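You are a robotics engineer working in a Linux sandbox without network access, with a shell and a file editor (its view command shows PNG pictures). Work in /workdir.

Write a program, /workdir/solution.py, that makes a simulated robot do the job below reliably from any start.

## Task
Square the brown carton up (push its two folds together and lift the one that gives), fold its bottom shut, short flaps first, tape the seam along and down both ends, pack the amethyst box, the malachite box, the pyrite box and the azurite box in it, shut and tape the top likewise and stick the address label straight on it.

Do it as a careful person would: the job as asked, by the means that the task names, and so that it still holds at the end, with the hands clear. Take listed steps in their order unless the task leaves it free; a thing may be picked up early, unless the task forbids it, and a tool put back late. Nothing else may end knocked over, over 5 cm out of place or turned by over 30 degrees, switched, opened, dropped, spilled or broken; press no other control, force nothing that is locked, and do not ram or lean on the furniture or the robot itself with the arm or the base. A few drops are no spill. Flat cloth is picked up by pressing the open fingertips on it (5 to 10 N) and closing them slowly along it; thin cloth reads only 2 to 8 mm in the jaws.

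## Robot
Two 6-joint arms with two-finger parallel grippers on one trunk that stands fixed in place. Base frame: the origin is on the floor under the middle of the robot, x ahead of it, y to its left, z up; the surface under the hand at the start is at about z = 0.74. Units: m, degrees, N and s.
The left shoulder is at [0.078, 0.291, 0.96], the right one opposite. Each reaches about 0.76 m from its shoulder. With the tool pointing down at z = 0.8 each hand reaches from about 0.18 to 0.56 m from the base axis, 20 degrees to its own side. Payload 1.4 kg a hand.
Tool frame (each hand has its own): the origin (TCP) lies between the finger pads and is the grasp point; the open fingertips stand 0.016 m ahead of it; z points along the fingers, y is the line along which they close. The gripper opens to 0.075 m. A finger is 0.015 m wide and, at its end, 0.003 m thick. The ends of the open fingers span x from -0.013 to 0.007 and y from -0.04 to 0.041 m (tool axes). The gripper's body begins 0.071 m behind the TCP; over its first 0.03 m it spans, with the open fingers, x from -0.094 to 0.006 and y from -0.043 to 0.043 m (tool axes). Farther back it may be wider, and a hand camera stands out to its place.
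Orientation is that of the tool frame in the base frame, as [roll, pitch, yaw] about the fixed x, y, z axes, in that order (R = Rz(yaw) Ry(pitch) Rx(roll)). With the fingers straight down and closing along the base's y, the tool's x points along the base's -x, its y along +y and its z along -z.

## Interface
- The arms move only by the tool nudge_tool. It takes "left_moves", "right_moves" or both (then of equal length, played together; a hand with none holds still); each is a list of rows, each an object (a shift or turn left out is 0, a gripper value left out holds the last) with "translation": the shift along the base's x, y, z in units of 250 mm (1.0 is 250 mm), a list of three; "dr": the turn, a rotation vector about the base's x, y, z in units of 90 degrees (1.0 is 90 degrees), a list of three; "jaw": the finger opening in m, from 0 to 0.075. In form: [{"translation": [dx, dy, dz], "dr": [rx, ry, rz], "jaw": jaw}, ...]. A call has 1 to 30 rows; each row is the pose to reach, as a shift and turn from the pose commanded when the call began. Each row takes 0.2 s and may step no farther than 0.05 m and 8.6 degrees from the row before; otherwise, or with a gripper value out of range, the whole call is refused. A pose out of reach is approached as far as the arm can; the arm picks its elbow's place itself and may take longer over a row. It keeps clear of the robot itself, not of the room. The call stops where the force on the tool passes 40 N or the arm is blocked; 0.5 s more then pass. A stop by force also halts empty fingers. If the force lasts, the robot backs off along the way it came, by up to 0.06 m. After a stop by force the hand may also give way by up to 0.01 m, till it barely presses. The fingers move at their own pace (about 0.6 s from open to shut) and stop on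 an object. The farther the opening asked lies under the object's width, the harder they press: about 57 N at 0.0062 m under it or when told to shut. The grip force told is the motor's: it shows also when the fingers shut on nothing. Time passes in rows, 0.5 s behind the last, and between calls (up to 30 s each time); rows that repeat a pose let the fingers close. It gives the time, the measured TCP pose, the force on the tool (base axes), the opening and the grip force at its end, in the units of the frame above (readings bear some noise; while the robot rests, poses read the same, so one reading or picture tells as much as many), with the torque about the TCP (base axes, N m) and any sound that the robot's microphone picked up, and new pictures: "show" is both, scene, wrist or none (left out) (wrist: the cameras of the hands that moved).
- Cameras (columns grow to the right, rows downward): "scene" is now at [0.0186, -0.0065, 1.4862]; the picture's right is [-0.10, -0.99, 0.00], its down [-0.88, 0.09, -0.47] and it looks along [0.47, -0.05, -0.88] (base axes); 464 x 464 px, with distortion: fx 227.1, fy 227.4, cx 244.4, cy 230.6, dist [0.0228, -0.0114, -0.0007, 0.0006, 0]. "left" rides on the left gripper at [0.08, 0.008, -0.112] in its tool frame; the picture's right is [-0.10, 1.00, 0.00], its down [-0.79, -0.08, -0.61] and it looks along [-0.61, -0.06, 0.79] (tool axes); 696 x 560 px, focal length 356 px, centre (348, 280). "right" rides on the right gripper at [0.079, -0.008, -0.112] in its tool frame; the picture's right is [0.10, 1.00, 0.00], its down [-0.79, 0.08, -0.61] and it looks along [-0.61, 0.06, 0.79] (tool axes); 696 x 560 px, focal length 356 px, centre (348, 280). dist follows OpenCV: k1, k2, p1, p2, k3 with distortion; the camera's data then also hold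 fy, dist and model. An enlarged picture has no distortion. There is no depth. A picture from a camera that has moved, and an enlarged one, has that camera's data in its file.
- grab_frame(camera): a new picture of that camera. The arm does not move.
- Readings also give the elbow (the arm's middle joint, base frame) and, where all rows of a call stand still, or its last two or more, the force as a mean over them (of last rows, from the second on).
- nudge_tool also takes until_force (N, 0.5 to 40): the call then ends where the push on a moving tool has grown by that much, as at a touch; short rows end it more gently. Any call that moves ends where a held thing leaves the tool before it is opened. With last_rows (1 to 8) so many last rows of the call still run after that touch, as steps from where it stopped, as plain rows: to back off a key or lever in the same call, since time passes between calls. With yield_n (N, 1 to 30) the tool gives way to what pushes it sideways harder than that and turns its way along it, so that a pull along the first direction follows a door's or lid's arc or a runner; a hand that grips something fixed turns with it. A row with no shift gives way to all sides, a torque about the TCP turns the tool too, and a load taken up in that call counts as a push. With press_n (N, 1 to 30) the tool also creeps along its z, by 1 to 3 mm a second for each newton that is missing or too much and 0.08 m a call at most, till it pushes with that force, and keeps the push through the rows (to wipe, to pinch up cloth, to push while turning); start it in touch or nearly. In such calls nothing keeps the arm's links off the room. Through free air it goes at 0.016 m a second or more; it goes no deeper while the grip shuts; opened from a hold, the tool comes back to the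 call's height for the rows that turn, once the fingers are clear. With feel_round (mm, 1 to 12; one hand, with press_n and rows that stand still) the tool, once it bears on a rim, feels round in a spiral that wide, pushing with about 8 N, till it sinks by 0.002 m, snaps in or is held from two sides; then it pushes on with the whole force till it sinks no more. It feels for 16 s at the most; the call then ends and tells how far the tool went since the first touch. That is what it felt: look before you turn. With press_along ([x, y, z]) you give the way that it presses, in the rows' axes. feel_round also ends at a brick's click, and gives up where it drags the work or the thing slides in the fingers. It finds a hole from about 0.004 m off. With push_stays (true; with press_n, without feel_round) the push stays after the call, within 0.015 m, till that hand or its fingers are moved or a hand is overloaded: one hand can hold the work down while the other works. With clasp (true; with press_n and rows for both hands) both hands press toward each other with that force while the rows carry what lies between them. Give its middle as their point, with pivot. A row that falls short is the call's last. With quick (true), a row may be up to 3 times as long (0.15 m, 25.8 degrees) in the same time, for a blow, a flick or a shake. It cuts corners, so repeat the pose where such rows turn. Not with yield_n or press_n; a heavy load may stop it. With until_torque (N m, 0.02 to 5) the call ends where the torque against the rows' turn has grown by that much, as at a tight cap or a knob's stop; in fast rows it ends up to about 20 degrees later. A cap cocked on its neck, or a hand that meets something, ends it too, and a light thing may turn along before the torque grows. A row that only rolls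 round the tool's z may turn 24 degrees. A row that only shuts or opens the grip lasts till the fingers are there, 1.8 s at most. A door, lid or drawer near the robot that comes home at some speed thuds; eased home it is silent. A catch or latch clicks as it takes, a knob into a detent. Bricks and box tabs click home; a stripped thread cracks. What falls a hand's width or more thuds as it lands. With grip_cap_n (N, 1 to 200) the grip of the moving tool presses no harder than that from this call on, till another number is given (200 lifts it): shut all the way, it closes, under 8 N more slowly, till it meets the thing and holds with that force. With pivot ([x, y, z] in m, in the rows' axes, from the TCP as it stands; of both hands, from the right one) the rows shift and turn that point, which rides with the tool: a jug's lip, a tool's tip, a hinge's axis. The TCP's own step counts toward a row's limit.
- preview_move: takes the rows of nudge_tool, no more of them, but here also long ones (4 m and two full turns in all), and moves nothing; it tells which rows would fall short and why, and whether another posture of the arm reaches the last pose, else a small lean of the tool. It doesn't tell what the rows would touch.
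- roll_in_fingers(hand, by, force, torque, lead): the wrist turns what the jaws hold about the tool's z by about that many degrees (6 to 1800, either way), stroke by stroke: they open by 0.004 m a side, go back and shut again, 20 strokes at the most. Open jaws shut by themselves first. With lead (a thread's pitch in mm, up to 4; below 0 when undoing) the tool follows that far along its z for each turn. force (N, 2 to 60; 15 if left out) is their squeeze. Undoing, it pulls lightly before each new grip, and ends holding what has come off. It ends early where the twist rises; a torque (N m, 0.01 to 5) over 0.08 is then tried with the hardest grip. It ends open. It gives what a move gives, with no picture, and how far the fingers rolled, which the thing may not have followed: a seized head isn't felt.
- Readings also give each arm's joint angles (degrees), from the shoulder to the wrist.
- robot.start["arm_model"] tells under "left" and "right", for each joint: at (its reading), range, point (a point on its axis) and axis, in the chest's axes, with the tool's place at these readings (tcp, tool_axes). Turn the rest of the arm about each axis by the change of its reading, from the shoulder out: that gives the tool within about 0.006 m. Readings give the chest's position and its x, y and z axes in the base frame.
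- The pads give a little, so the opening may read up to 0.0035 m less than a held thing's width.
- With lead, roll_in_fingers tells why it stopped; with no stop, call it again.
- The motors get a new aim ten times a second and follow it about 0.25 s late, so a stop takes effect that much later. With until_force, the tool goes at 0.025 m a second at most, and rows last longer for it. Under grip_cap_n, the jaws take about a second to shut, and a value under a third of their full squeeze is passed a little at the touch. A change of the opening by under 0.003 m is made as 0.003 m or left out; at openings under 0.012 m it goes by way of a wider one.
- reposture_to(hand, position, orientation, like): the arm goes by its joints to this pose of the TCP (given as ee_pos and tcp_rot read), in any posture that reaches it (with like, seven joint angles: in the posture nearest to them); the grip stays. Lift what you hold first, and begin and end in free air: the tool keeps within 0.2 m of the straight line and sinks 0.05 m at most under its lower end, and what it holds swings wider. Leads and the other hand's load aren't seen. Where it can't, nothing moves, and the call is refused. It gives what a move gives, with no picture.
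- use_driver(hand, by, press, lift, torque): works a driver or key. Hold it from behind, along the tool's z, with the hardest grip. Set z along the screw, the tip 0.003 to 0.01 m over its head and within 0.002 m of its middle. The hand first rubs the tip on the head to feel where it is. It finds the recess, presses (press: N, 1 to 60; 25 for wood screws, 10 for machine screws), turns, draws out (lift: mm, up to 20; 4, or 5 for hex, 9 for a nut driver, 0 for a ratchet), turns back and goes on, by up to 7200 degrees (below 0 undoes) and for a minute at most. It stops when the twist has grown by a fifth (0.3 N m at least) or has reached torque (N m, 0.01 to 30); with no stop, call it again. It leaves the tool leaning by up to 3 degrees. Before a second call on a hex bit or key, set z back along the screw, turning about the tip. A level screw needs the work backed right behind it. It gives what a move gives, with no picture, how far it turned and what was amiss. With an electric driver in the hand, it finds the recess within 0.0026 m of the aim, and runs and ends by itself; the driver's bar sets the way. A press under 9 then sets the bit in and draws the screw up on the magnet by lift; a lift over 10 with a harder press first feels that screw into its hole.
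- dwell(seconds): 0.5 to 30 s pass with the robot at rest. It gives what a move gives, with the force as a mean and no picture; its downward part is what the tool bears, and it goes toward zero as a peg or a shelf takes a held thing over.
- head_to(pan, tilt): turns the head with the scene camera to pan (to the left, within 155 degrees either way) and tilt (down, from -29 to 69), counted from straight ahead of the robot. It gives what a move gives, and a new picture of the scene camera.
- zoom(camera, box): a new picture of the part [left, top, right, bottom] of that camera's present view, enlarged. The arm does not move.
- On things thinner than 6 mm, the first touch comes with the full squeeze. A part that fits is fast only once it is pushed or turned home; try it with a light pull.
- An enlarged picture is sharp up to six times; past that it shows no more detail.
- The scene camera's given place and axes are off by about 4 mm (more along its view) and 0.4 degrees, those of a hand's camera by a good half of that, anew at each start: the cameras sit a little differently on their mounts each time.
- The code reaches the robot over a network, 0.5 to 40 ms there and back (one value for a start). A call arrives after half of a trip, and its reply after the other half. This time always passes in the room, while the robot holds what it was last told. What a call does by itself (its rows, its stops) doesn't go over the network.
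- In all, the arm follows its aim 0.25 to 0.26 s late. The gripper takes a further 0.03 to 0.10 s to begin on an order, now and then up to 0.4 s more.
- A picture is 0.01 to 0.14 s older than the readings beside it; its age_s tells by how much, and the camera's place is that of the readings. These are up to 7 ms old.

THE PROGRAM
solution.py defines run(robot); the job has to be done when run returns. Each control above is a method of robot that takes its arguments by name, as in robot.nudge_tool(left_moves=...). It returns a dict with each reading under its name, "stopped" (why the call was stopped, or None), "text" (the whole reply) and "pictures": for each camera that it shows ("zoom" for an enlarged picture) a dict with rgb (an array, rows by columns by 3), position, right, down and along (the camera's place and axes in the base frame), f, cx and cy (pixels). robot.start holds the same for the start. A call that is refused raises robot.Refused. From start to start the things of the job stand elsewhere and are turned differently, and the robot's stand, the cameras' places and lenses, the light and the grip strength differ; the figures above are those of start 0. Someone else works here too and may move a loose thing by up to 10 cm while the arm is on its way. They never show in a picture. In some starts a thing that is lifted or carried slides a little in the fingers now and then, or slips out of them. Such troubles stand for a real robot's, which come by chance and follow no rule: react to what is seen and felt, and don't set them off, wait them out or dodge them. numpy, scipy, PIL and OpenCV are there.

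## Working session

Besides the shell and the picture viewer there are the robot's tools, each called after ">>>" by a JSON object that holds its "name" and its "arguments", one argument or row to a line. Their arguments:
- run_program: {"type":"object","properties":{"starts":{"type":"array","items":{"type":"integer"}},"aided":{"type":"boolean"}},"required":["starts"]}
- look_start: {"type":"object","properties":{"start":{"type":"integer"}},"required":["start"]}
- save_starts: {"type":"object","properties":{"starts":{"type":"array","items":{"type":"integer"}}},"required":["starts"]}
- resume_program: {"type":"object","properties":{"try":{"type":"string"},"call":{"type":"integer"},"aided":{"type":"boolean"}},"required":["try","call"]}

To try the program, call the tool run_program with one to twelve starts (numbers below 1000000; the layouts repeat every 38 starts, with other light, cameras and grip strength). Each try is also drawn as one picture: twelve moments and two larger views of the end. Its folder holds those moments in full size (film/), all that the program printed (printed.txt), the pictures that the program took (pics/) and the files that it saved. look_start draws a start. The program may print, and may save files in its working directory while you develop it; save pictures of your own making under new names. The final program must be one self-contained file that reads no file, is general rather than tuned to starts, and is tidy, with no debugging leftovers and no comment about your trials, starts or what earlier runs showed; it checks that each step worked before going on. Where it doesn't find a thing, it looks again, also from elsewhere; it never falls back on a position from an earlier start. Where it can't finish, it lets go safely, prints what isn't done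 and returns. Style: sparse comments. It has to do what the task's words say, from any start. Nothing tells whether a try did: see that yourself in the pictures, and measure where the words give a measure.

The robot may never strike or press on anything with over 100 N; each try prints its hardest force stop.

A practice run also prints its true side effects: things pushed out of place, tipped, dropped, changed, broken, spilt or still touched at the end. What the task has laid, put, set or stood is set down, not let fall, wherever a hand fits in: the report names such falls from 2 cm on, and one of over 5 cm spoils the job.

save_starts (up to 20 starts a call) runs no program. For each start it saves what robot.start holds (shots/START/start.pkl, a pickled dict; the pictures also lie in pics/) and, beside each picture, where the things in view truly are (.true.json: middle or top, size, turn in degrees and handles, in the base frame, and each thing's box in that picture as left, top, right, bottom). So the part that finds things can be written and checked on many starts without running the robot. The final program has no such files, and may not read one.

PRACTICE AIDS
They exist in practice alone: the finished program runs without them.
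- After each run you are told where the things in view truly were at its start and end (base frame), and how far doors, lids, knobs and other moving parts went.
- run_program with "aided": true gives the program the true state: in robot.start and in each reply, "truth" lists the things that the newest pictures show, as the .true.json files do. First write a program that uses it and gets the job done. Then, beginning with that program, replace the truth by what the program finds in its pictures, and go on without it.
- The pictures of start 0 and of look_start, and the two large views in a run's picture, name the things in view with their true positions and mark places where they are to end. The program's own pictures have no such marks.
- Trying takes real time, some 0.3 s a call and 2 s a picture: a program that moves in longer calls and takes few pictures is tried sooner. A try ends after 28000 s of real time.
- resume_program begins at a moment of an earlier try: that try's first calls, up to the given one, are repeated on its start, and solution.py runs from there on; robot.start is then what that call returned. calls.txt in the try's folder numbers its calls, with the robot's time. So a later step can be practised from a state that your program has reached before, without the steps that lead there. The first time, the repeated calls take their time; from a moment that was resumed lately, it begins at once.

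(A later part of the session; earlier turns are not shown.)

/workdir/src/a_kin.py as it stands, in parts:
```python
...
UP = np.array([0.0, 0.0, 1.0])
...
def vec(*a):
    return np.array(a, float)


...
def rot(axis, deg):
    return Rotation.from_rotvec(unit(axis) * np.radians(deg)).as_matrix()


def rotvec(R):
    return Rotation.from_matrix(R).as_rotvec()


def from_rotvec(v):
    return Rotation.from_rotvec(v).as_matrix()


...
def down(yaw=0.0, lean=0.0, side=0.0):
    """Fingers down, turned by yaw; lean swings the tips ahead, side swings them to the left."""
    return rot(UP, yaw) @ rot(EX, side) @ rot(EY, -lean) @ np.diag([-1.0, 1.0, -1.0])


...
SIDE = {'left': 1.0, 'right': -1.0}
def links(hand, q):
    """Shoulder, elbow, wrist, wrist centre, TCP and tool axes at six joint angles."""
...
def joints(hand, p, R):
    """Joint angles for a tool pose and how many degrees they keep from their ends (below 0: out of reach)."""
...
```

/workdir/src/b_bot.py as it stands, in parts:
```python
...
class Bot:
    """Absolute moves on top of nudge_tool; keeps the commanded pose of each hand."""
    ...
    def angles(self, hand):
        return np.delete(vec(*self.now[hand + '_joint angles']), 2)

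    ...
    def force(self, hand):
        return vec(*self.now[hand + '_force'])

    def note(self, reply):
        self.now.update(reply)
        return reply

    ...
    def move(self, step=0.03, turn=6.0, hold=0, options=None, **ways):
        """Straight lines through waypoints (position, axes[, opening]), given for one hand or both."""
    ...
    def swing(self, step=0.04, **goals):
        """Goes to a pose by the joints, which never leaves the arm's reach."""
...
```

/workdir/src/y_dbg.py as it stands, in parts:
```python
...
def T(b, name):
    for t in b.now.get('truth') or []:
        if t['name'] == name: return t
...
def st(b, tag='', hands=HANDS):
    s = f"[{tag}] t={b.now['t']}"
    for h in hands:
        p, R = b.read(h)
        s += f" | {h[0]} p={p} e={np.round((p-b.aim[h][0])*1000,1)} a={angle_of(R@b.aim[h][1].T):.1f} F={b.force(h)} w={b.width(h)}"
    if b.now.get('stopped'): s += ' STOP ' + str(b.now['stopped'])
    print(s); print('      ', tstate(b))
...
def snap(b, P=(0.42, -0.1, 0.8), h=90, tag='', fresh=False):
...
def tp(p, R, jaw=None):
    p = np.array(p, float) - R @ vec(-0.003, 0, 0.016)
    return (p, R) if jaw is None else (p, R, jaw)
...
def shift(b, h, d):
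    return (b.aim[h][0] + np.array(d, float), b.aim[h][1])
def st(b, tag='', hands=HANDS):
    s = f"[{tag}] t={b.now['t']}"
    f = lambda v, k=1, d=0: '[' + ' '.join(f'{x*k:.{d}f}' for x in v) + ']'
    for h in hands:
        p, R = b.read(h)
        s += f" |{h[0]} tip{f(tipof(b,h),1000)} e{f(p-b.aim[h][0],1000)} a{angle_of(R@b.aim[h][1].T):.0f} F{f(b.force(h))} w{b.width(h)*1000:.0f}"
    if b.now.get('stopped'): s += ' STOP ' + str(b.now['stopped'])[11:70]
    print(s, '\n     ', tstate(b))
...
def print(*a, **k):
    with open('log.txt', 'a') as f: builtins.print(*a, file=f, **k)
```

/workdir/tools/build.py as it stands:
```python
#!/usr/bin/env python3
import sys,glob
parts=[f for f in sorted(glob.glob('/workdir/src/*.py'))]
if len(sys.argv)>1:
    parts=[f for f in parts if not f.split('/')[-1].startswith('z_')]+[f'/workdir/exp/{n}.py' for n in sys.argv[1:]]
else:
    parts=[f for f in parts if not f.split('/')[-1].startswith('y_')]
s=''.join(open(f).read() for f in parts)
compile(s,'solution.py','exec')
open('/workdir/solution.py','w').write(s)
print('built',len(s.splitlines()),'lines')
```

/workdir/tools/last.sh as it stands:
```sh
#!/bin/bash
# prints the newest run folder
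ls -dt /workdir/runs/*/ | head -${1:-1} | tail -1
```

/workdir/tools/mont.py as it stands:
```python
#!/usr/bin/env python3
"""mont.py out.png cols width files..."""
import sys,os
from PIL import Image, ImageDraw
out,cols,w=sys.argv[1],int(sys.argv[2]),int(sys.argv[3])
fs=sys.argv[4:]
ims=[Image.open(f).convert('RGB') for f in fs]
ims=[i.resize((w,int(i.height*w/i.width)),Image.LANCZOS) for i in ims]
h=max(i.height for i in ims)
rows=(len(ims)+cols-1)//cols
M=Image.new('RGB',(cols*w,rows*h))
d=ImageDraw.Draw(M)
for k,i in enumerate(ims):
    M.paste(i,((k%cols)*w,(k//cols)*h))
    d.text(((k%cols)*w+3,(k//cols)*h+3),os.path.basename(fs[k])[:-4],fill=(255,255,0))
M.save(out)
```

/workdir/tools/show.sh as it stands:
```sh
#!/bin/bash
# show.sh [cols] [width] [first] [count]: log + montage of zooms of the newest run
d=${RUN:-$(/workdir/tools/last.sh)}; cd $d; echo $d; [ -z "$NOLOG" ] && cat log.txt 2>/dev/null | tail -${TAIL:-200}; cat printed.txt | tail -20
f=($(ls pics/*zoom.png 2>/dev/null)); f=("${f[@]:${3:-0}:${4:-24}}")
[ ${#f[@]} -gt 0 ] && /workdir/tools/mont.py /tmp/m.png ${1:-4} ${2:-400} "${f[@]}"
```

View /tmp/m.png

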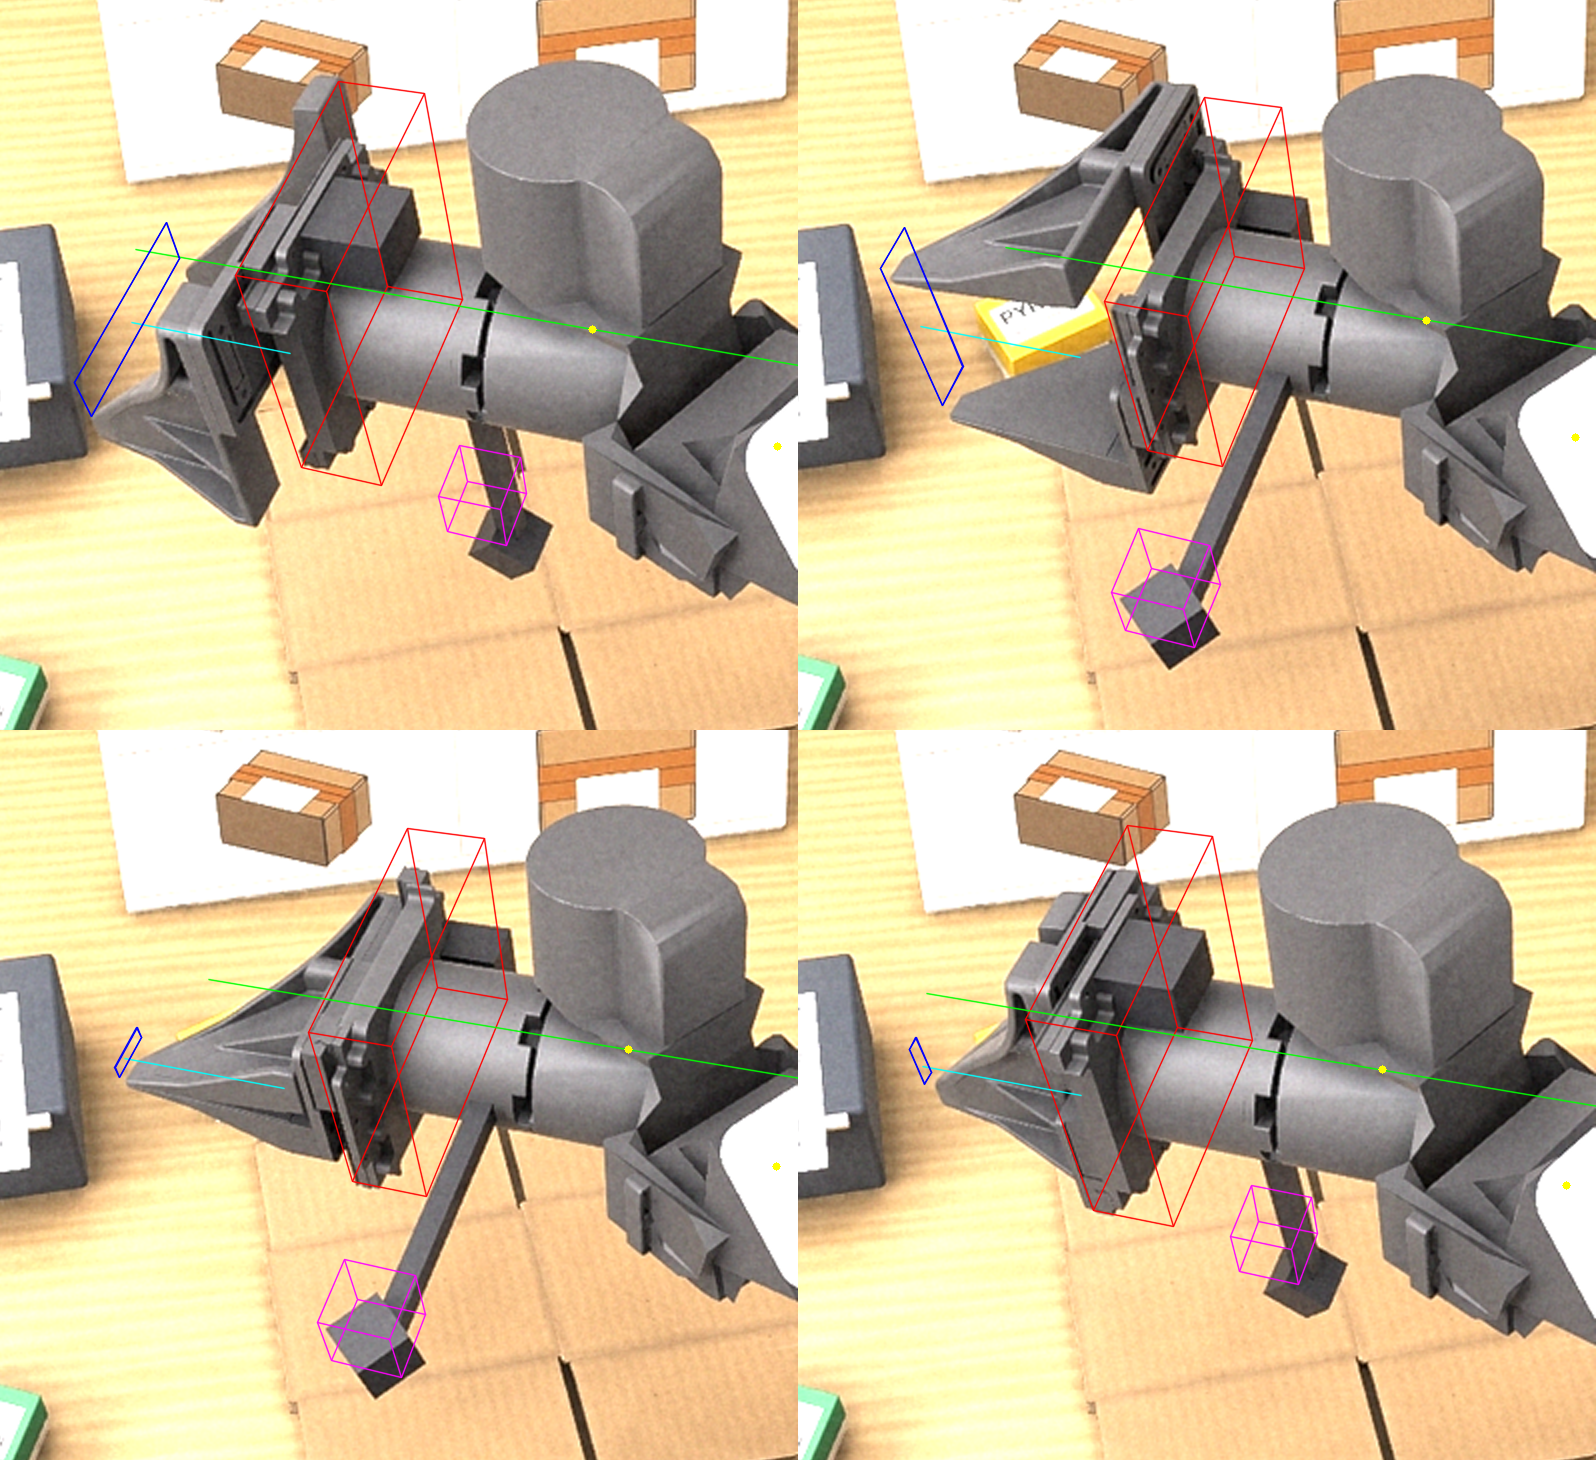

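```bash
cd /workdir; cat > /tmp/t.py <<'E'
import sys; sys.path.insert(0,'/workdir/src')
from a_kin import *
import pickle,json
np.set_printoptions(precision=1,suppress=True,linewidth=200)
def corners(t):
    s=np.array(t['size'])/2
    return np.array([np.array(t['centre'])+rot(UP,t['yaw'])@(s*[i,j,k]) for i in(-1,1) for j in(-1,1) for k in(-1,1)])
res={'left':[],'right':[],'scene':[]}
for i in range(38):
    s=pickle.load(open(f'/workdir/shots/{i}/start.pkl','rb'))
    for c in ('left','right','scene'):
        p=s['pictures'][c]
        th=[t for t in json.load(open(f'/workdir/shots/{i}/pics/000_{c}.true.json'))['things'] if 'box' in t and 'size' in t and t['name'].endswith(('box','label'))]
        if len(th)<(3 if c!='scene' else 4): continue
        C=np.array([p['right'],p['down'],p['along']])
        def f(x):
            Cx=C@from_rotvec(x[:3]).T; o=p['position']+x[3:]
            r=[]
            for t in th:
                q=(corners(t)-o)@Cx.T; n=q[:,:2]/q[:,2:]
                if 'dist' in p:
                    r2=(n**2).sum(1,keepdims=True); n=n*(1+p['dist'][0]*r2+p['dist'][1]*r2*r2)
                uv=n*p['f']+[p['cx'],p['cy']]
                r+=list(np.r_[uv.min(0),uv.max(0)]-t['box'])
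            return np.r_[r,x[3:]/0.01]
        x=np.zeros(6)
        for sc in (20,5,1): x=least_squares(f,x,loss='cauchy',f_scale=sc).x
        r=f(x)[:-3]
        if (abs(r)<2).sum()<11: continue
        if c=='scene': 
            continue
        tcp=np.array(s[c+'_ee_pos']); d=from_rotvec(x[:3])@(tcp-p['position'])+p['position']+x[3:]-tcp
        q=s[c+'_joint angles']; A=rot(UP,-SIDE[c]*q[0])
        print(i,c,'rot(arm frame)',np.degrees(A.T@x[:3]),'tcp mm',A.T@d*1000,'inl',(abs(r)<2).sum(),len(r),'q',np.round(q[1]),np.round(q[3]))
E
python3 /tmp/t.py
```

```text
0 left rot(arm frame) [-2.4 -0.2  3.6] tcp mm [-1.2 -2.7  2.7] inl 18 20 q 8.0 94.0
0 right rot(arm frame) [-0.6 -3.1  1.9] tcp mm [6.9 2.  7.3] inl 15 20 q 16.0 92.0
1 left rot(arm frame) [-0.1  5.9  4.5] tcp mm [-6.5  5.7  3.5] inl 18 20 q 10.0 91.0
1 right rot(arm frame) [-2.2  2.8  2.5] tcp mm [-7.5 -9.2 11.1] inl 12 16 q 20.0 86.0
2 left rot(arm frame) [ 0.6 -0.3 -1.5] tcp mm [-1.   1.7  4.5] inl 13 20 q 23.0 83.0
3 left rot(arm frame) [-0.6  0.4  1.9] tcp mm [-2.9  4.2  2. ] inl 19 20 q 9.0 86.0
3 right rot(arm frame) [-0.9  0.2  1.3] tcp mm [-2.   4.1  5.5] inl 14 20 q 11.0 85.0
4 left rot(arm frame) [ 1.  -0.9 -0.6] tcp mm [ 0.9 -0.7 -0.3] inl 18 20 q 8.0 95.0
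4 right rot(arm frame) [-0.3  1.3  0.5] tcp mm [-1.6 -1.2  2.6] inl 11 16 q 26.0 78.0
5 left rot(arm frame) [-0.7  1.9 -1.2] tcp mm [-0.6  2.2  2.1] inl 17 20 q 14.0 95.0
5 right rot(arm frame) [-2.6 -3.7 -1.3] tcp mm [-4.6 12.5  6.1] inl 13 16 q 20.0 87.0
6 left rot(arm frame) [-0.2  2.9 -3.1] tcp mm [ 4.2 10.7  4.1] inl 13 20 q 7.0 92.0
6 right rot(arm frame) [-3.4  2.2  0.2] tcp mm [-8.1  6.1 13.3] inl 12 20 q 17.0 84.0
7 left rot(arm frame) [2.9 3.2 1.4] tcp mm [-2.   3.2 17.6] inl 14 20 q 4.0 96.0
7 right rot(arm frame) [-0.3  3.  -0.6] tcp mm [ 0.3 -7.8 12.9] inl 12 16 q 17.0 91.0
8 left rot(arm frame) [-0.   1.3 -0.2] tcp mm [-1.7 -0.   4.2] inl 17 20 q 20.0 87.0
8 right rot(arm frame) [-1.  -2.3  4.2] tcp mm [-4.3  8.   7.9] inl 13 16 q 17.0 90.0
9 left rot(arm frame) [ 1.4  1.2 -0.4] tcp mm [1.7 3.7 0.1] inl 17 20 q 21.0 86.0
9 right rot(arm frame) [-1.   1.7  2.8] tcp mm [-2.8 -6.6 11.2] inl 14 16 q 9.0 91.0
10 left rot(arm frame) [0.1 2.1 1.7] tcp mm [-2.1  3.1  0.8] inl 18 20 q 12.0 82.0
10 right rot(arm frame) [-1.1  0.7  1.1] tcp mm [-4.9 -9.  10.2] inl 12 16 q 15.0 93.0
11 left rot(arm frame) [0.5 0.5 1. ] tcp mm [-4.6  7.6  1.5] inl 13 20 q 21.0 85.0
12 left rot(arm frame) [ 0.7 -0.1  1.7] tcp mm [-4.5  0.5  4.6] inl 18 20 q 14.0 88.0
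12 right rot(arm frame) [-2.5  3.4 -0.8] tcp mm [-4.  -6.3  6.7] inl 14 16 q 14.0 84.0
13 left rot(arm frame) [-1.5 -0.6  2.8] tcp mm [ 0.4 -2.4  4.8] inl 12 20 q 21.0 85.0
13 right rot(arm frame) [-3.2 -3.4  0.2] tcp mm [3.6 8.  6.4] inl 14 20 q 20.0 87.0
14 right rot(arm frame) [ 0.3 -4.9 -1.1] tcp mm [-3.8 15.  10.7] inl 15 16 q 14.0 94.0
15 left rot(arm frame) [-0.3 -0.5  1.6] tcp mm [-0.5 -1.   1.8] inl 19 20 q 11.0 85.0
15 right rot(arm frame) [-2.3 -1.8  0.7] tcp mm [-0.5  3.8  3. ] inl 17 20 q 12.0 88.0
16 left rot(arm frame) [1.8 2.  0.5] tcp mm [-1.4  3.4  2.1] inl 13 16 q 21.0 85.0
17 left rot(arm frame) [ 0.8 -4.   0.1] tcp mm [-3.6  8.8 11.9] inl 16 20 q 9.0 101.0
17 right rot(arm frame) [ 0.8  1.5 -0.9] tcp mm [-7.3  1.   9.5] inl 17 20 q 30.0 73.0
18 left rot(arm frame) [0.9 3.4 3.5] tcp mm [ 3.2  9.9 -1.2] inl 16 20 q 20.0 87.0
19 right rot(arm frame) [ 0.9 -3.5  4.6] tcp mm [0.6 6.9 4.7] inl 17 20 q 12.0 86.0
20 left rot(arm frame) [ 0.2 -2.6 -1.4] tcp mm [-1.1  2.   3.9] inl 15 20 q 8.0 85.0
20 right rot(arm frame) [ 3.1 -0.9  1.9] tcp mm [-16.4 -21.2   2.3] inl 13 20 q 21.0 79.0
21 left rot(arm frame) [ 2.1  1.6 -2.6] tcp mm [-0.3  6.   1.7] inl 19 20 q 12.0 86.0
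22 left rot(arm frame) [ 0.2  0.9 -2. ] tcp mm [-5.8  4.4  9.9] inl 14 16 q 4.0 95.0
22 right rot(arm frame) [-1.2 -0.5 -2.3] tcp mm [ 1.3 -3.2  4.4] inl 18 20 q 15.0 94.0
23 right rot(arm frame) [ 1.1  0.5 -1. ] tcp mm [1.4 1.3 8.1] inl 16 20 q 35.0 65.0
24 right rot(arm frame) [ 0.2 -1.1  1. ] tcp mm [-1.3 -1.5  8. ] inl 12 16 q 16.0 86.0
25 left rot(arm frame) [-1.5 -2.2  1.2] tcp mm [1.7 2.9 2.9] inl 18 20 q 1.0 109.0
26 left rot(arm frame) [ 1.  -4.  -2.3] tcp mm [-2.7  1.5  3. ] inl 17 20 q 13.0 96.0
26 right rot(arm frame) [ 0.9 -4.5 -0.2] tcp mm [ 5.4 15.2  1.1] inl 17 20 q 24.0 82.0
27 left rot(arm frame) [ 1.7 -2.2 -3. ] tcp mm [ 1.7 -2.4  1.1] inl 17 20 q 8.0 92.0
28 left rot(arm frame) [ 0.6 -0.3 -4. ] tcp mm [ 0.4 -2.6  2.6] inl 17 20 q 13.0 96.0
29 left rot(arm frame) [ 1.7 -1.4 -4.2] tcp mm [ 4.2 -3.9  3.4] inl 17 20 q 20.0 82.0
29 right rot(arm frame) [ 0.2 -1.7  3.9] tcp mm [2.2 2.8 0.4] inl 15 16 q 8.0 94.0
30 right rot(arm frame) [-0.5 -0.   4.5] tcp mm [-11.1 -11.9   2.3] inl 15 20 q 12.0 90.0
31 left rot(arm frame) [-2.3  0.6  2.5] tcp mm [ 0.6 -0.6  4.5] inl 17 20 q -2.0 102.0
31 right rot(arm frame) [1.3 1.1 1.2] tcp mm [-6.7 -1.8 14.3] inl 11 16 q 20.0 78.0
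32 left rot(arm frame) [ 0.4 -1.2  0.5] tcp mm [-0.1 -0.9  3.1] inl 19 20 q 10.0 100.0
33 left rot(arm frame) [-0.7  4.7  1.4] tcp mm [ 1.6 -1.8  4.8] inl 17 20 q 16.0 92.0
33 right rot(arm frame) [-0.6  1.2 -1.7] tcp mm [-7.6  2.3 -0.4] inl 13 20 q 21.0 86.0
34 left rot(arm frame) [-0.8  1.8  2.4] tcp mm [-0.4  2.6  7.8] inl 16 20 q 6.0 105.0
34 right rot(arm frame) [-4.   2.3  1.3] tcp mm [-11.8  -7.8  -0.2] inl 15 20 q 6.0 88.0
35 left rot(arm frame) [ 0.6  3.5 -0.5] tcp mm [-4.9 -5.1  0.8] inl 16 20 q -0.0 111.0
35 right rot(arm frame) [-2.6 -0.3  3.3] tcp mm [1.8 4.6 5.3] inl 13 16 q 30.0 73.0
36 left rot(arm frame) [ 2.3 -0.6 -2.9] tcp mm [-1.5 -1.4  0.5] inl 14 20 q 17.0 90.0
36 right rot(arm frame) [-2.1  2.   4.3] tcp mm [-4.2  1.7 11.3] inl 12 20 q 24.0 82.0
37 left rot(arm frame) [ 1.7  3.3 -1.2] tcp mm [ 0.2 -1.   1.5] inl 14 16 q 22.0 85.0
37 right rot(arm frame) [ 1.  -2.7  1.5] tcp mm [-0.6  4.3  2.9] inl 14 20 q 24.0 82.0
```

```bash
cd /workdir; cat >> src/a_kin.py <<'E'


def jacobian(hand, q):
    """Shift and turn of the tool for each radian of each joint."""
    p, R = links(hand, q)[4:]
    cols = []
    for k in range(6):
        p1, R1 = links(hand, q + 0.01 * np.eye(6)[k])[4:]
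        cols.append(np.r_[p1 - p, rotvec(R1 @ R.T)] / np.radians(0.01))
    return np.array(cols).T


STIFFNESS = vec(80, 80, 80, 15, 15, 15)


def loaded(hand, p, R, force):
    """The aim at which the soft joints hold the pose while the fingertips push with this force."""
    q = joints(hand, p, R)[0]
    torque = jacobian(hand, q).T @ np.r_[force, np.cross(R @ vec(0, 0, 0.012), force)]
    return links(hand, q + np.degrees(torque / STIFFNESS))[4:]
E
cat >> src/y_dbg.py <<'E'
def stiff(b, h):
    q = b.angles(h); qc = joints(h, *b.aim[h])[0]
    tau = jacobian(h, q).T @ np.r_[b.force(h), b.now[h + '_wrist_torque']]
    print('   ', h, 'dq', np.round(q - qc, 1), 'tau', np.round(tau, 2), 'k', np.round(tau / np.radians(q - qc + 1e-6)))
E
cat > exp/sq1.py <<'E'

def run(robot):
    b=Bot(robot)
    b.note(robot.head_to(pan=-5,tilt=58))
    C=(0.43,-0.1,0.78)
    RL=down(90,0); RR=down(-90,0)
    print(joints('left',*tp((0.43,0.09,0.74),RL)),joints('right',*tp((0.43,-0.3,0.74),RR)))
    RL=down(70,0)
    RL=down(90,0)
    b.swing(left=tp((0.43,0.09,0.86),down(0),0.05),right=tp((0.43,-0.30,0.86),RR,0.05))
    RL=down(-90,40)
    RL=down(0,0,-25)
    b.move(left=[tp((0.42,0.09,0.80),RL,0),tp((0.42,0.09,0.735),RL)],right=[tp((0.43,-0.30,0.80),RR),tp((0.43,-0.30,0.738),RR)],step=0.015)
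    snap(b,C,90,'down')
    L=tp((0.425,0.07,0.737),RL); R=tp((0.43,-0.28,0.742),RR)
    for F in (3,8,12,16,20,24,28):
        b.move(step=0.005,turn=2,left=[loaded('left',*L,vec(0,-F,-2))],right=[loaded('right',*R,vec(0,F,0))],hold=2)
        st(b,f'push {F}'); stiff(b,'left'); stiff(b,'right')
        if T(b,'brown carton left wall')['now']>10: break
    snap(b,C,90,'pushed')
    for k in range(4):
        b.move(step=0.005,right=[shift(b,'right',(0,0.003*k,0.015))])
        st(b,'lift')
    snap(b,C,90,'pushed')
E
tools/build.py sq1
```

```text
built 307 lines
```

>>> {"name": "run_program", "arguments": {
  "starts": [4],
  "aided": true
}}

```text
start 4: the program ran to its end; ended at 25 s after 18 calls; force stops 0; side effects: swap carton is still touched; swap carton right is still touched; swap carton back is still touched; swap carton left is still touched; picture: runs/012_start4/film.png
truly, at the start (base frame, m): brown carton middle [0.43, -0.035, 0.742], turned -90.0 degrees; amethyst box middle [0.335, 0.172, 0.757], turned -85.0 degrees; brown carton inside top [0.387, -0.035, 0.813], turned -90.0 degrees; malachite box middle [0.328, 0.37, 0.757], turned -53.0 degrees; pyrite box middle [0.577, 0.111, 0.757], turned 16.0 degrees; azurite box middle [0.462, 0.319, 0.757], turned -9.0 degrees; address label middle [0.56, 0.22, 0.815], turned -90.0 degrees; brown carton left bottom flap middle [0.35, 0.0, 0.748], turned to 0.0 degrees (shut 90.0, open 0.0); brown carton front bottom flap middle [0.346, -0.035, 0.742], turned to 0.0 degrees (shut 90.0, open 0.0); brown carton left wall middle [0.429, 0.0, 0.748], turned to 2.0 degrees (shut 90.0, open 0.0); brown carton back bottom flap middle [0.346, -0.175, 0.751], turned to 0.0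 degrees (shut 90.0, open 0.0); brown carton back wall middle [0.43, -0.175, 0.751], turned to 178.0 degrees (shut 90.0, open 0.0); brown carton left top flap middle [0.509, 0.0, 0.748], turned to 0.0 degrees (shut 90.0, open 0.0); brown carton front top flap middle [0.513, -0.035, 0.742], turned to 0.0 degrees (shut 90.0, open 0.0); label feeder middle [0.586, 0.22, 0.777], turned -90.0 degrees; brown carton back top flap middle [0.513, -0.175, 0.751], turned to 0.0 degrees (shut 90.0, open 0.0)
truly, at the end (base frame, m): brown carton middle [0.429, -0.028, 0.742], turned -89.0 degrees; amethyst box middle [0.335, 0.172, 0.757], turned -85.0 degrees; brown carton inside top [0.387, -0.029, 0.814], turned -89.0 degrees; malachite box middle [0.328, 0.37, 0.757], turned -53.0 degrees; pyrite box middle [0.577, 0.111, 0.757], turned 16.0 degrees; azurite box middle [0.462, 0.319, 0.757], turned -9.0 degrees; address label middle [0.56, 0.22, 0.815], turned -90.0 degrees; brown carton left wall middle [0.428, 0.019, 0.784], turned to 33.3 degrees (shut 90.0, open 0.0); brown carton left bottom flap middle [0.348, 0.017, 0.784], turned to 0.0 degrees (shut 90.0, open 0.0); brown carton back wall middle [0.432, -0.145, 0.822], turned to 146.7 degrees (shut 90.0, open 0.0); brown carton left top flap middle [0.508, 0.021, 0.784], turned to 0.0 degrees (shut 90.0, open 0.0); brown carton right bottom flap middle [0.354, -0.195, 0.78], turned to -0.0 degrees (shut 90.0, open 0.0); brown carton front bottom flap middle [0.346, -0.03, 0.742], turned to 0.1 degrees (shut 90.0, open 0.0); brown carton back top flap middle [0.516, -0.143, 0.822], turned to -0.0 degrees (shut 90.0, open 0.0); brown carton back bottom flap middle [0.348, -0.147, 0.822], turned to 0.0 degrees (shut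 90.0, open 0.0); brown carton front top flap middle [0.513, -0.026, 0.742], turned to 0.0 degrees (shut 90.0, open 0.0)
truly, parts that move: brown carton left bottom flap turns from 90 (shut) to 0 (open) degrees: 0 at the start, 0 to 0 on the way, 0 at the end; brown carton front bottom flap turns from 90 (shut) to 0 (open) degrees: 0 at the start, 0 to 0.1 on the way, 0.1 at the end; brown carton left wall turns from 90 (shut) to 0 (open) degrees: 2 at the start, 2 to 33.3 on the way, 33.3 at the end; brown carton back bottom flap turns from 90 (shut) to 0 (open) degrees: 0 at the start, 0 to 0 on the way, 0 at the end; brown carton back wall turns from 90 (shut) to 0 (open) degrees: 178 at the start, 146.7 to 178 on the way, 146.7 at the end; brown carton left top flap turns from 90 (shut) to 0 (open) degrees: 0 at the start, 0 to 0 on the way, 0 at the end; brown carton front top flap turns from 90 (shut) to 0 (open) degrees: 0 at the start, 0 to 0 on the way, 0 at the end; brown carton back top flap turns from 90 (shut) to 0 (open) degrees: 0 at the start, 0 to 0 on the way, -0 at the end
```

```bash
/workdir/tools/show.sh 3 464
```

```text
/workdir/runs/012_start4/
(array([ 24.5489,  44.5838,  96.1619,  39.2543,  90.    , 114.5489]), np.float64(3.4511293621521872)) (array([ -6.3232,  38.8071, 107.158 ,  34.0349,  90.    ,  83.6768]), np.float64(34.32319507494212))
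[down] t=6.6 |l tip[422 89 742] e[2 -1 7] a0 F[-1 1 4] w0 |r tip[432 -300 745] e[2 0 7] a0 F[-1 0 4] w50 
      C[0.43, -0.035, 0.742] y-90 t0 W 2/?/178 B(l/r/f/b) 0/?/0/0 T(l/r/f/b) 0/?/0/0
[push 3] t=9.0 |l tip[421 76 742] e[-1 14 7] a2 F[-2 6 6] w0 |r tip[431 -281 743] e[2 -12 0] a2 F[-0 -4 0] w50 
      C[0.428, -0.028, 0.742] y-90 t0 W 2/?/178 B(l/r/f/b) 0/?/0/0 T(l/r/f/b) 0/?/0/0
    left dq [-1.2 -1.1 -0.1  3.3  1.4 -0.7] tau [-1.66 -1.67  0.14  0.85  0.15 -0.15] k [ 77.  84. -65.  15.   6.  12.]
    right dq [-1.1 -0.2  0.  -0.3  1.6 -0.1] tau [-1.35  0.04  0.1   0.05  0.53  0.04] k [ 67. -13. 113.  -9.  19. -43.]
[push 8] t=11.0 |l tip[421 75 742] e[-3 31 -1] a6 F[1 9 7] w0 |r tip[432 -279 743] e[5 -29 -3] a6 F[1 -8 1] w50 
      C[0.428, -0.027, 0.742] y-89 t0 W 2/?/178 B(l/r/f/b) 0/?/0/0 T(l/r/f/b) 0/?/0/0
    left dq [-2.3 -1.   0.5  4.8  4.  -1.4] tau [-3.42 -2.09 -0.34  0.65  0.79 -0.24] k [ 84. 124. -41.   8.  11.  10.]
    right dq [-2.2 -0.1 -0.2 -0.5  5.1  0. ] tau [-3.15 -0.81 -0.95 -0.42  1.34  0.02] k [ 83. 403. 231.  49.  15.  28.]
[push 12] t=12.7 |l tip[421 74 743] e[-3 45 -8] a9 F[-1 12 4] w0 |r tip[432 -278 743] e[8 -42 -5] a9 F[1 -10 2] w50 
      C[0.428, -0.027, 0.742] y-89 t0 W 2/?/178 B(l/r/f/b) 0/?/0/0 T(l/r/f/b) 0/?/0/0
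    left dq [-3.2 -0.7  0.8  6.1  6.4 -2. ] tau [-4.16 -0.52  1.26  1.29  1.27 -0.4 ] k [75. 40. 95. 12. 11. 12.]
    right dq [-3.  -0.3 -0.2 -0.8  7.9  0. ] tau [-3.78 -1.07 -1.17 -0.48  1.59  0.09] k [ 71. 246. 327.  34.  12. 107.]
[push 16] t=14.5 |l tip[421 73 743] e[-2 58 -15] a12 F[-0 15 6] w0 |r tip[432 -277 743] e[11 -55 -8] a11 F[1 -13 1] w50 
      C[0.429, -0.027, 0.742] y-89 t0 W 2/?/178 B(l/r/f/b) 0/?/0/0 T(l/r/f/b) 0/?/0/0
    left dq [-4.1 -0.5  1.   7.6  8.5 -2.6] tau [-5.24 -1.23  0.92  1.34  1.6  -0.48] k [ 73. 134.  55.  10.  11.  11.]
    right dq [-3.9 -0.2 -0.5 -0.9 10.6 -0.1] tau [-4.91 -0.55 -0.66 -0.28  2.09  0.12] k [  72.  169.   80.   17.   11. -137.]
[push 20] t=16.2 |l tip[420 72 743] e[-1 71 -22] a15 F[0 18 5] w0 |r tip[432 -276 743] e[14 -68 -12] a14 F[0 -17 2] w50 
      C[0.429, -0.027, 0.742] y-89 t0 W 2/?/178 B(l/r/f/b) 0/?/0/0 T(l/r/f/b) 0/?/0/0
    left dq [-4.8 -0.4  1.2  9.  11.3 -3. ] tau [-6.37 -0.64  1.36  1.51  2.08 -0.58] k [75. 91. 63. 10. 11. 11.]
    right dq [-4.8 -0.3 -0.4 -1.3 13.4  0.1] tau [-6.3  -0.96 -0.88 -0.3   2.81 -0.03] k [ 76. 171. 114.  13.  12. -11.]
[push 24] t=18.0 |l tip[420 71 744] e[1 84 -30] a18 F[0 21 5] w0 |r tip[432 -275 743] e[17 -80 -15] a17 F[0 -19 1] w50 
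      C[0.429, -0.027, 0.742] y-89 t0 W 2/?/178 B(l/r/f/b) 0/?/0/0 T(l/r/f/b) 0/?/0/0
    left dq [-5.6 -0.2  1.5 10.3 13.7 -3.6] tau [-7.62 -0.2   2.02  1.83  2.62 -0.67] k [78. 63. 75. 10. 11. 11.]
    right dq [-5.6 -0.5 -0.3 -1.7 16.1  0.1] tau [-7.12 -0.66 -0.66 -0.24  3.19 -0.02] k [ 73.  83. 122.   8.  11.  -8.]
[push 28] t=19.8 |l tip[420 70 744] e[3 97 -38] a21 F[-1 24 5] w0 |r tip[432 -274 743] e[22 -92 -19] a20 F[-1 -23 1] w50 
      C[0.429, -0.027, 0.742] y-89 t0 W 2/?/178 B(l/r/f/b) 0/?/0/0 T(l/r/f/b) 0/?/0/0
    left dq [-6.3  0.   1.7 11.8 16.2 -4.3] tau [-8.47 -0.07  2.64  2.3   2.95 -0.8 ] k [  77. -103.   88.   11.   10.   11.]
    right dq [-6.5 -0.5 -0.5 -2.  18.9  0. ] tau [-8.53 -0.46 -0.26  0.02  3.9  -0.1 ] k [  76.   54.   31.   -1.   12. -119.]
[pushed] t=19.8 |l tip[420 70 744] e[3 97 -38] a21 F[-1 24 5] w0 |r tip[432 -274 743] e[22 -92 -19] a20 F[-1 -23 1] w50 
      C[0.429, -0.027, 0.742] y-89 t0 W 2/?/178 B(l/r/f/b) 0/?/0/0 T(l/r/f/b) 0/?/0/0
[lift] t=20.9 |l tip[420 70 744] e[3 96 -38] a21 F[-0 25 4] w0 |r tip[434 -274 754] e[23 -92 -23] a20 F[1 -22 -1] w50 
      C[0.429, -0.028, 0.745] y-89 t2 W 2/?/178 B(l/r/f/b) 0/?/0/0 T(l/r/f/b) 0/?/0/0
[lift] t=22.3 |l tip[420 70 744] e[3 96 -38] a21 F[-0 24 5] w0 |r tip[436 -270 774] e[25 -91 -18] a20 F[-0 -23 2] w50 
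      C[0.429, -0.028, 0.742] y-89 t0 W 13/?/167 B(l/r/f/b) 0/?/0/0 T(l/r/f/b) 0/?/0/-0
[lift] t=23.6 |l tip[420 70 744] e[3 96 -38] a21 F[-0 24 3] w0 |r tip[438 -263 795] e[27 -91 -13] a21 F[1 -23 4] w50 
      C[0.429, -0.028, 0.742] y-89 t0 W 22/?/158 B(l/r/f/b) 0/?/0/0 T(l/r/f/b) 0/?/0/-0
[lift] t=25.0 |l tip[420 70 744] e[3 96 -38] a21 F[0 24 4] w0 |r tip[441 -252 818] e[29 -88 -4] a21 F[1 -21 9] w50 
      C[0.429, -0.028, 0.742] y-89 t0 W 33/?/147 B(l/r/f/b) 0/?/0/0 T(l/r/f/b) 0/?/0/-0
[pushed] t=25.0 |l tip[420 70 744] e[3 96 -38] a21 F[0 24 4] w0 |r tip[441 -252 818] e[29 -88 -4] a21 F[1 -21 9] w50 
      C[0.429, -0.028, 0.742] y-89 t0 W 33/?/147 B(l/r/f/b) 0/-0/0/0 T(l/r/f/b) 0/?/0/-0
```

View /tmp/m.png

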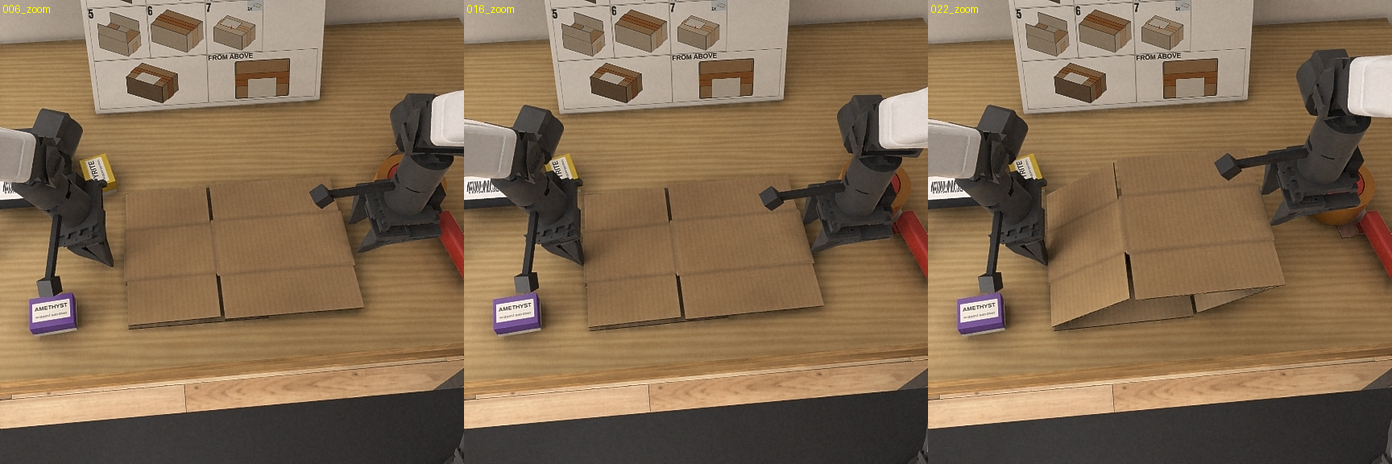

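```bash
cd /workdir; sed -i 's/STIFFNESS = vec(80, 80, 80, 15, 15, 15)/STIFFNESS = vec(80, 80, 80, 10, 10, 10)/' src/a_kin.py; cat > exp/sq2.py <<'E'

def openup(b, cy=-0.035, cx=0.43, F=16):
    RR=down(-90,0); RL=down(0,0,-25)
    b.swing(left=tp((cx,cy+0.125,0.86),down(0),0.05),right=tp((cx,cy-0.265,0.86),RR,0.05))
    b.move(left=[tp((cx-0.01,cy+0.125,0.80),RL,0),tp((cx-0.01,cy+0.125,0.735),RL)],right=[tp((cx,cy-0.265,0.80),RR),tp((cx,cy-0.265,0.738),RR)],step=0.015)
    L=tp((cx-0.005,cy+0.112,0.737),RL); yB=cy-0.105+0.007
    def fold(a,r=0.14): return vec(cx,yB-r*np.cos(np.radians(a))-0.008,0.737+r*np.sin(np.radians(a)))
    ls=[];rs=[]
    for a,f in ((2,2),(2,F),(8,F),(14,F),(20,F*0.6),(28,4),(40,3),(50,2)):
        ls.append(loaded('left',*L,vec(0,-f,-2))); rs.append(loaded('right',*tp(fold(a),RR),vec(0,f,-f*np.sin(np.radians(a*0.4)))))
        b.move(step=0.008,turn=2,left=ls[-1:],right=rs[-1:]); st(b,f'open {a} {f}')
    return yB,RR

def run(robot):
    b=Bot(robot)
    b.note(robot.head_to(pan=-5,tilt=58))
    C=(0.43,-0.05,0.80)
    snap(b,C,90,'start')
    yB,RR=openup(b)
    snap(b,C,90,'50')
    # left hand onto the near flap of the lower wall
    RL=down(-20,55)
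    b.move(left=[shift(b,'left',(0,0.02,0.02)),shift(b,'left',(-0.02,0.04,0.12))])
    st(b,'left off')
    b.move(right=[shift(b,'right',(0,-0.03,0.0)),shift(b,'right',(0,-0.07,0.0))],step=0.01)
    snap(b,C,90,'released from 50')
    b.note(robot.dwell(seconds=5)); st(b,'later')
E
tools/build.py sq2
```

```text
built 310 lines
```

>>> {"name": "run_program", "arguments": {
  "starts": [4],
  "aided": true
}}

```text
start 4: the program ran to its end; ended at 27 s after 18 calls; force stops 0; side effects: none; picture: runs/013_start4/film.png
truly, at the start (base frame, m): brown carton middle [0.43, -0.035, 0.742], turned -90.0 degrees; amethyst box middle [0.335, 0.172, 0.757], turned -85.0 degrees; brown carton inside top [0.387, -0.035, 0.813], turned -90.0 degrees; malachite box middle [0.328, 0.37, 0.757], turned -53.0 degrees; pyrite box middle [0.577, 0.111, 0.757], turned 16.0 degrees; azurite box middle [0.462, 0.319, 0.757], turned -9.0 degrees; address label middle [0.56, 0.22, 0.815], turned -90.0 degrees; brown carton left bottom flap middle [0.35, 0.0, 0.748], turned to 0.0 degrees (shut 90.0, open 0.0); brown carton front bottom flap middle [0.346, -0.035, 0.742], turned to 0.0 degrees (shut 90.0, open 0.0); brown carton left wall middle [0.429, 0.0, 0.748], turned to 2.0 degrees (shut 90.0, open 0.0); brown carton back bottom flap middle [0.346, -0.175, 0.751], turned to 0.0 degrees (shut 90.0, open 0.0); brown carton back wall middle [0.43, -0.175, 0.751], turned to 178.0 degrees (shut 90.0, open 0.0); brown carton left top flap middle [0.509, 0.0, 0.748], turned to 0.0 degrees (shut 90.0, open 0.0); brown carton front top flap middle [0.513, -0.035, 0.742], turned to 0.0 degrees (shut 90.0, open 0.0); label feeder middle [0.586, 0.22,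 0.777], turned -90.0 degrees; brown carton back top flap middle [0.513, -0.175, 0.751], turned to 0.0 degrees (shut 90.0, open 0.0)
truly, at the end (base frame, m): brown carton middle [0.43, -0.031, 0.742], turned -88.0 degrees; amethyst box middle [0.335, 0.172, 0.757], turned -85.0 degrees; brown carton inside top [0.388, -0.032, 0.814], turned -88.0 degrees; malachite box middle [0.328, 0.37, 0.757], turned -53.0 degrees; pyrite box middle [0.577, 0.111, 0.757], turned 16.0 degrees; azurite box middle [0.462, 0.319, 0.757], turned -9.0 degrees; address label middle [0.56, 0.22, 0.815], turned -90.0 degrees; red tape gun middle [0.464, -0.406, 0.769], turned 10.0 degrees; brown carton back wall middle [0.435, -0.171, 0.751], turned to 178.0 degrees (shut 90.0, open 0.0); brown carton left wall middle [0.428, 0.004, 0.748], turned to 2.0 degrees (shut 90.0, open 0.0); brown carton left bottom flap middle [0.349, 0.001, 0.748], turned to 0.0 degrees (shut 90.0, open 0.0); brown carton back bottom flap middle [0.351, -0.174, 0.75], turned to 0.1 degrees (shut 90.0, open 0.0); brown carton back top flap middle [0.519, -0.167, 0.75], turned to 0.1 degrees (shut 90.0, open 0.0); brown carton left top flap middle [0.508, 0.007, 0.748], turned to 0.0 degrees (shut 90.0, open 0.0); brown carton front bottom flap middle [0.346, -0.034, 0.742], turned to -0.0 degrees (shut 90.0, open 0.0); brown carton front top flap middle [0.514, -0.027, 0.742], turned to 0.0 degrees (shut 90.0, open 0.0)
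truly, parts that move: brown carton left bottom flap turns from 90 (shut) to 0 (open) degrees: 0 at the start, 0 to 0 on the way, 0 at the end; brown carton front bottom flap turns from 90 (shut) to 0 (open) degrees: 0 at the start, 0 to 0 on the way, -0 at the end; brown carton left wall turns from 90 (shut) to 0 (open) degrees: 2 at the start, 2 to 11.8 on the way, 2 at the end; brown carton back bottom flap turns from 90 (shut) to 0 (open) degrees: 0 at the start, 0 to 0.1 on the way, 0.1 at the end; brown carton back wall turns from 90 (shut) to 0 (open) degrees: 178 at the start, 168.2 to 178 on the way, 178 at the end; brown carton left top flap turns from 90 (shut) to 0 (open) degrees: 0 at the start, 0 to 0 on the way, 0 at the end; brown carton front top flap turns from 90 (shut) to 0 (open) degrees: 0 at the start, 0 to 0 on the way, 0 at the end; brown carton back top flap turns from 90 (shut) to 0 (open) degrees: 0 at the start, 0 to 0.1 on the way, 0.1 at the end
```

```bash
/workdir/tools/show.sh 3 464
```

```text
/workdir/runs/013_start4/
[start] t=1.3 |l tip[319 237 972] e[0 0 0] a0 F[1 0 -0] w75 |r tip[277 -8 938] e[0 0 0] a0 F[-1 -0 -1] w75 
      C[0.43, -0.035, 0.742] y-90 t0 W 2/?/178 B(l/r/f/b) 0/?/0/0 T(l/r/f/b) 0/?/0/0
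[open 2 2] t=8.1 |l tip[422 81 742] e[-2 9 8] a2 F[-5 4 6] w0 |r tip[430 -277 743] e[1 -6 0] a1 F[-0 -2 0] w50 
      C[0.427, -0.023, 0.742] y-89 t0 W 2/?/178 B(l/r/f/b) 0/?/0/0 T(l/r/f/b) 0/?/0/0
[open 2 16] t=10.5 |l tip[421 76 744] e[-4 66 -22] a15 F[0 15 4] w0 |r tip[430 -272 744] e[11 -63 -14] a15 F[-3 -13 1] w50 
      C[0.427, -0.023, 0.742] y-89 t0 W 2/?/178 B(l/r/f/b) 0/?/0/0 T(l/r/f/b) 0/?/0/0
[open 8 16] t=11.4 |l tip[421 76 743] e[-4 66 -23] a15 F[-1 16 5] w0 |r tip[429 -272 752] e[11 -64 -20] a15 F[-0 -15 -0] w50 
      C[0.427, -0.023, 0.744] y-89 t1 W 2/?/178 B(l/r/f/b) 0/?/0/0 T(l/r/f/b) 0/?/0/0
[open 14 16] t=12.4 |l tip[421 76 743] e[-4 66 -23] a15 F[0 16 4] w0 |r tip[429 -270 768] e[12 -64 -17] a15 F[1 -14 -0] w50 
      C[0.427, -0.023, 0.742] y-89 t0 W 10/?/170 B(l/r/f/b) 0/?/0/0 T(l/r/f/b) 0/?/0/0
[open 20 9.6] t=13.8 |l tip[422 79 743] e[-4 41 -8] a9 F[0 10 5] w0 |r tip[430 -270 781] e[7 -41 -10] a9 F[2 -10 -1] w50 
      C[0.427, -0.023, 0.744] y-89 t1 W 12/?/168 B(l/r/f/b) 0/?/0/0 T(l/r/f/b) 0/?/0/0
[open 28 4] t=15.1 |l tip[422 80 742] e[-2 18 4] a4 F[0 5 4] w0 |r tip[429 -270 797] e[1 -23 -7] a5 F[-0 -4 0] w50 
      C[0.427, -0.023, 0.752] y-89 t5 W 8/?/172 B(l/r/f/b) 0/?/0/0 T(l/r/f/b) 0/?/0/0
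[open 40 3] t=16.5 |l tip[426 75 742] e[2 8 6] a1 F[0 3 4] w0 |r tip[427 -238 822] e[-1 -4 -5] a1 F[2 -1 -1] w50 
      C[0.43, -0.031, 0.742] y-88 t0 W 2/?/178 B(l/r/f/b) 0/?/-0/0 T(l/r/f/b) 0/?/0/0
[open 50 2] t=17.7 |l tip[426 75 742] e[3 4 8] a1 F[-2 2 4] w0 |r tip[427 -223 840] e[-2 -1 -4] a1 F[-4 -0 -0] w50 
      C[0.43, -0.031, 0.742] y-88 t0 W 2/?/178 B(l/r/f/b) 0/?/-0/0 T(l/r/f/b) 0/?/0/0
[50] t=17.7 |l tip[426 75 742] e[3 4 8] a1 F[-2 2 4] w0 |r tip[427 -223 840] e[-2 -1 -4] a1 F[-4 -0 -0] w50 
      C[0.43, -0.031, 0.742] y-88 t0 W 2/?/178 B(l/r/f/b) 0/?/-0/0 T(l/r/f/b) 0/?/0/0
[left off] t=19.3 |l tip[402 111 851] e[-2 -0 -4] a0 F[-0 0 -1] w0 |r tip[428 -223 841] e[-1 -1 -4] a0 F[-0 0 -1] w50 
      C[0.43, -0.031, 0.742] y-88 t0 W 2/?/178 B(l/r/f/b) 0/?/-0/0 T(l/r/f/b) 0/?/0/0
[released from 50] t=21.3 |l tip[402 112 851] e[-2 0 -4] a1 F[-0 -1 -1] w0 |r tip[427 -291 843] e[-2 1 -2] a0 F[-2 0 -1] w50 
      C[0.43, -0.031, 0.742] y-88 t0 W 2/?/178 B(l/r/f/b) 0/?/-0/0 T(l/r/f/b) 0/?/0/0
[later] t=26.9 |l tip[402 112 851] e[-2 0 -4] a0 F[-0 0 -1] w0 |r tip[427 -291 843] e[-1 1 -1] a0 F[0 -0 0] w50 
      C[0.43, -0.031, 0.742] y-88 t0 W 2/?/178 B(l/r/f/b) 0/?/-0/0 T(l/r/f/b) 0/?/0/0
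```

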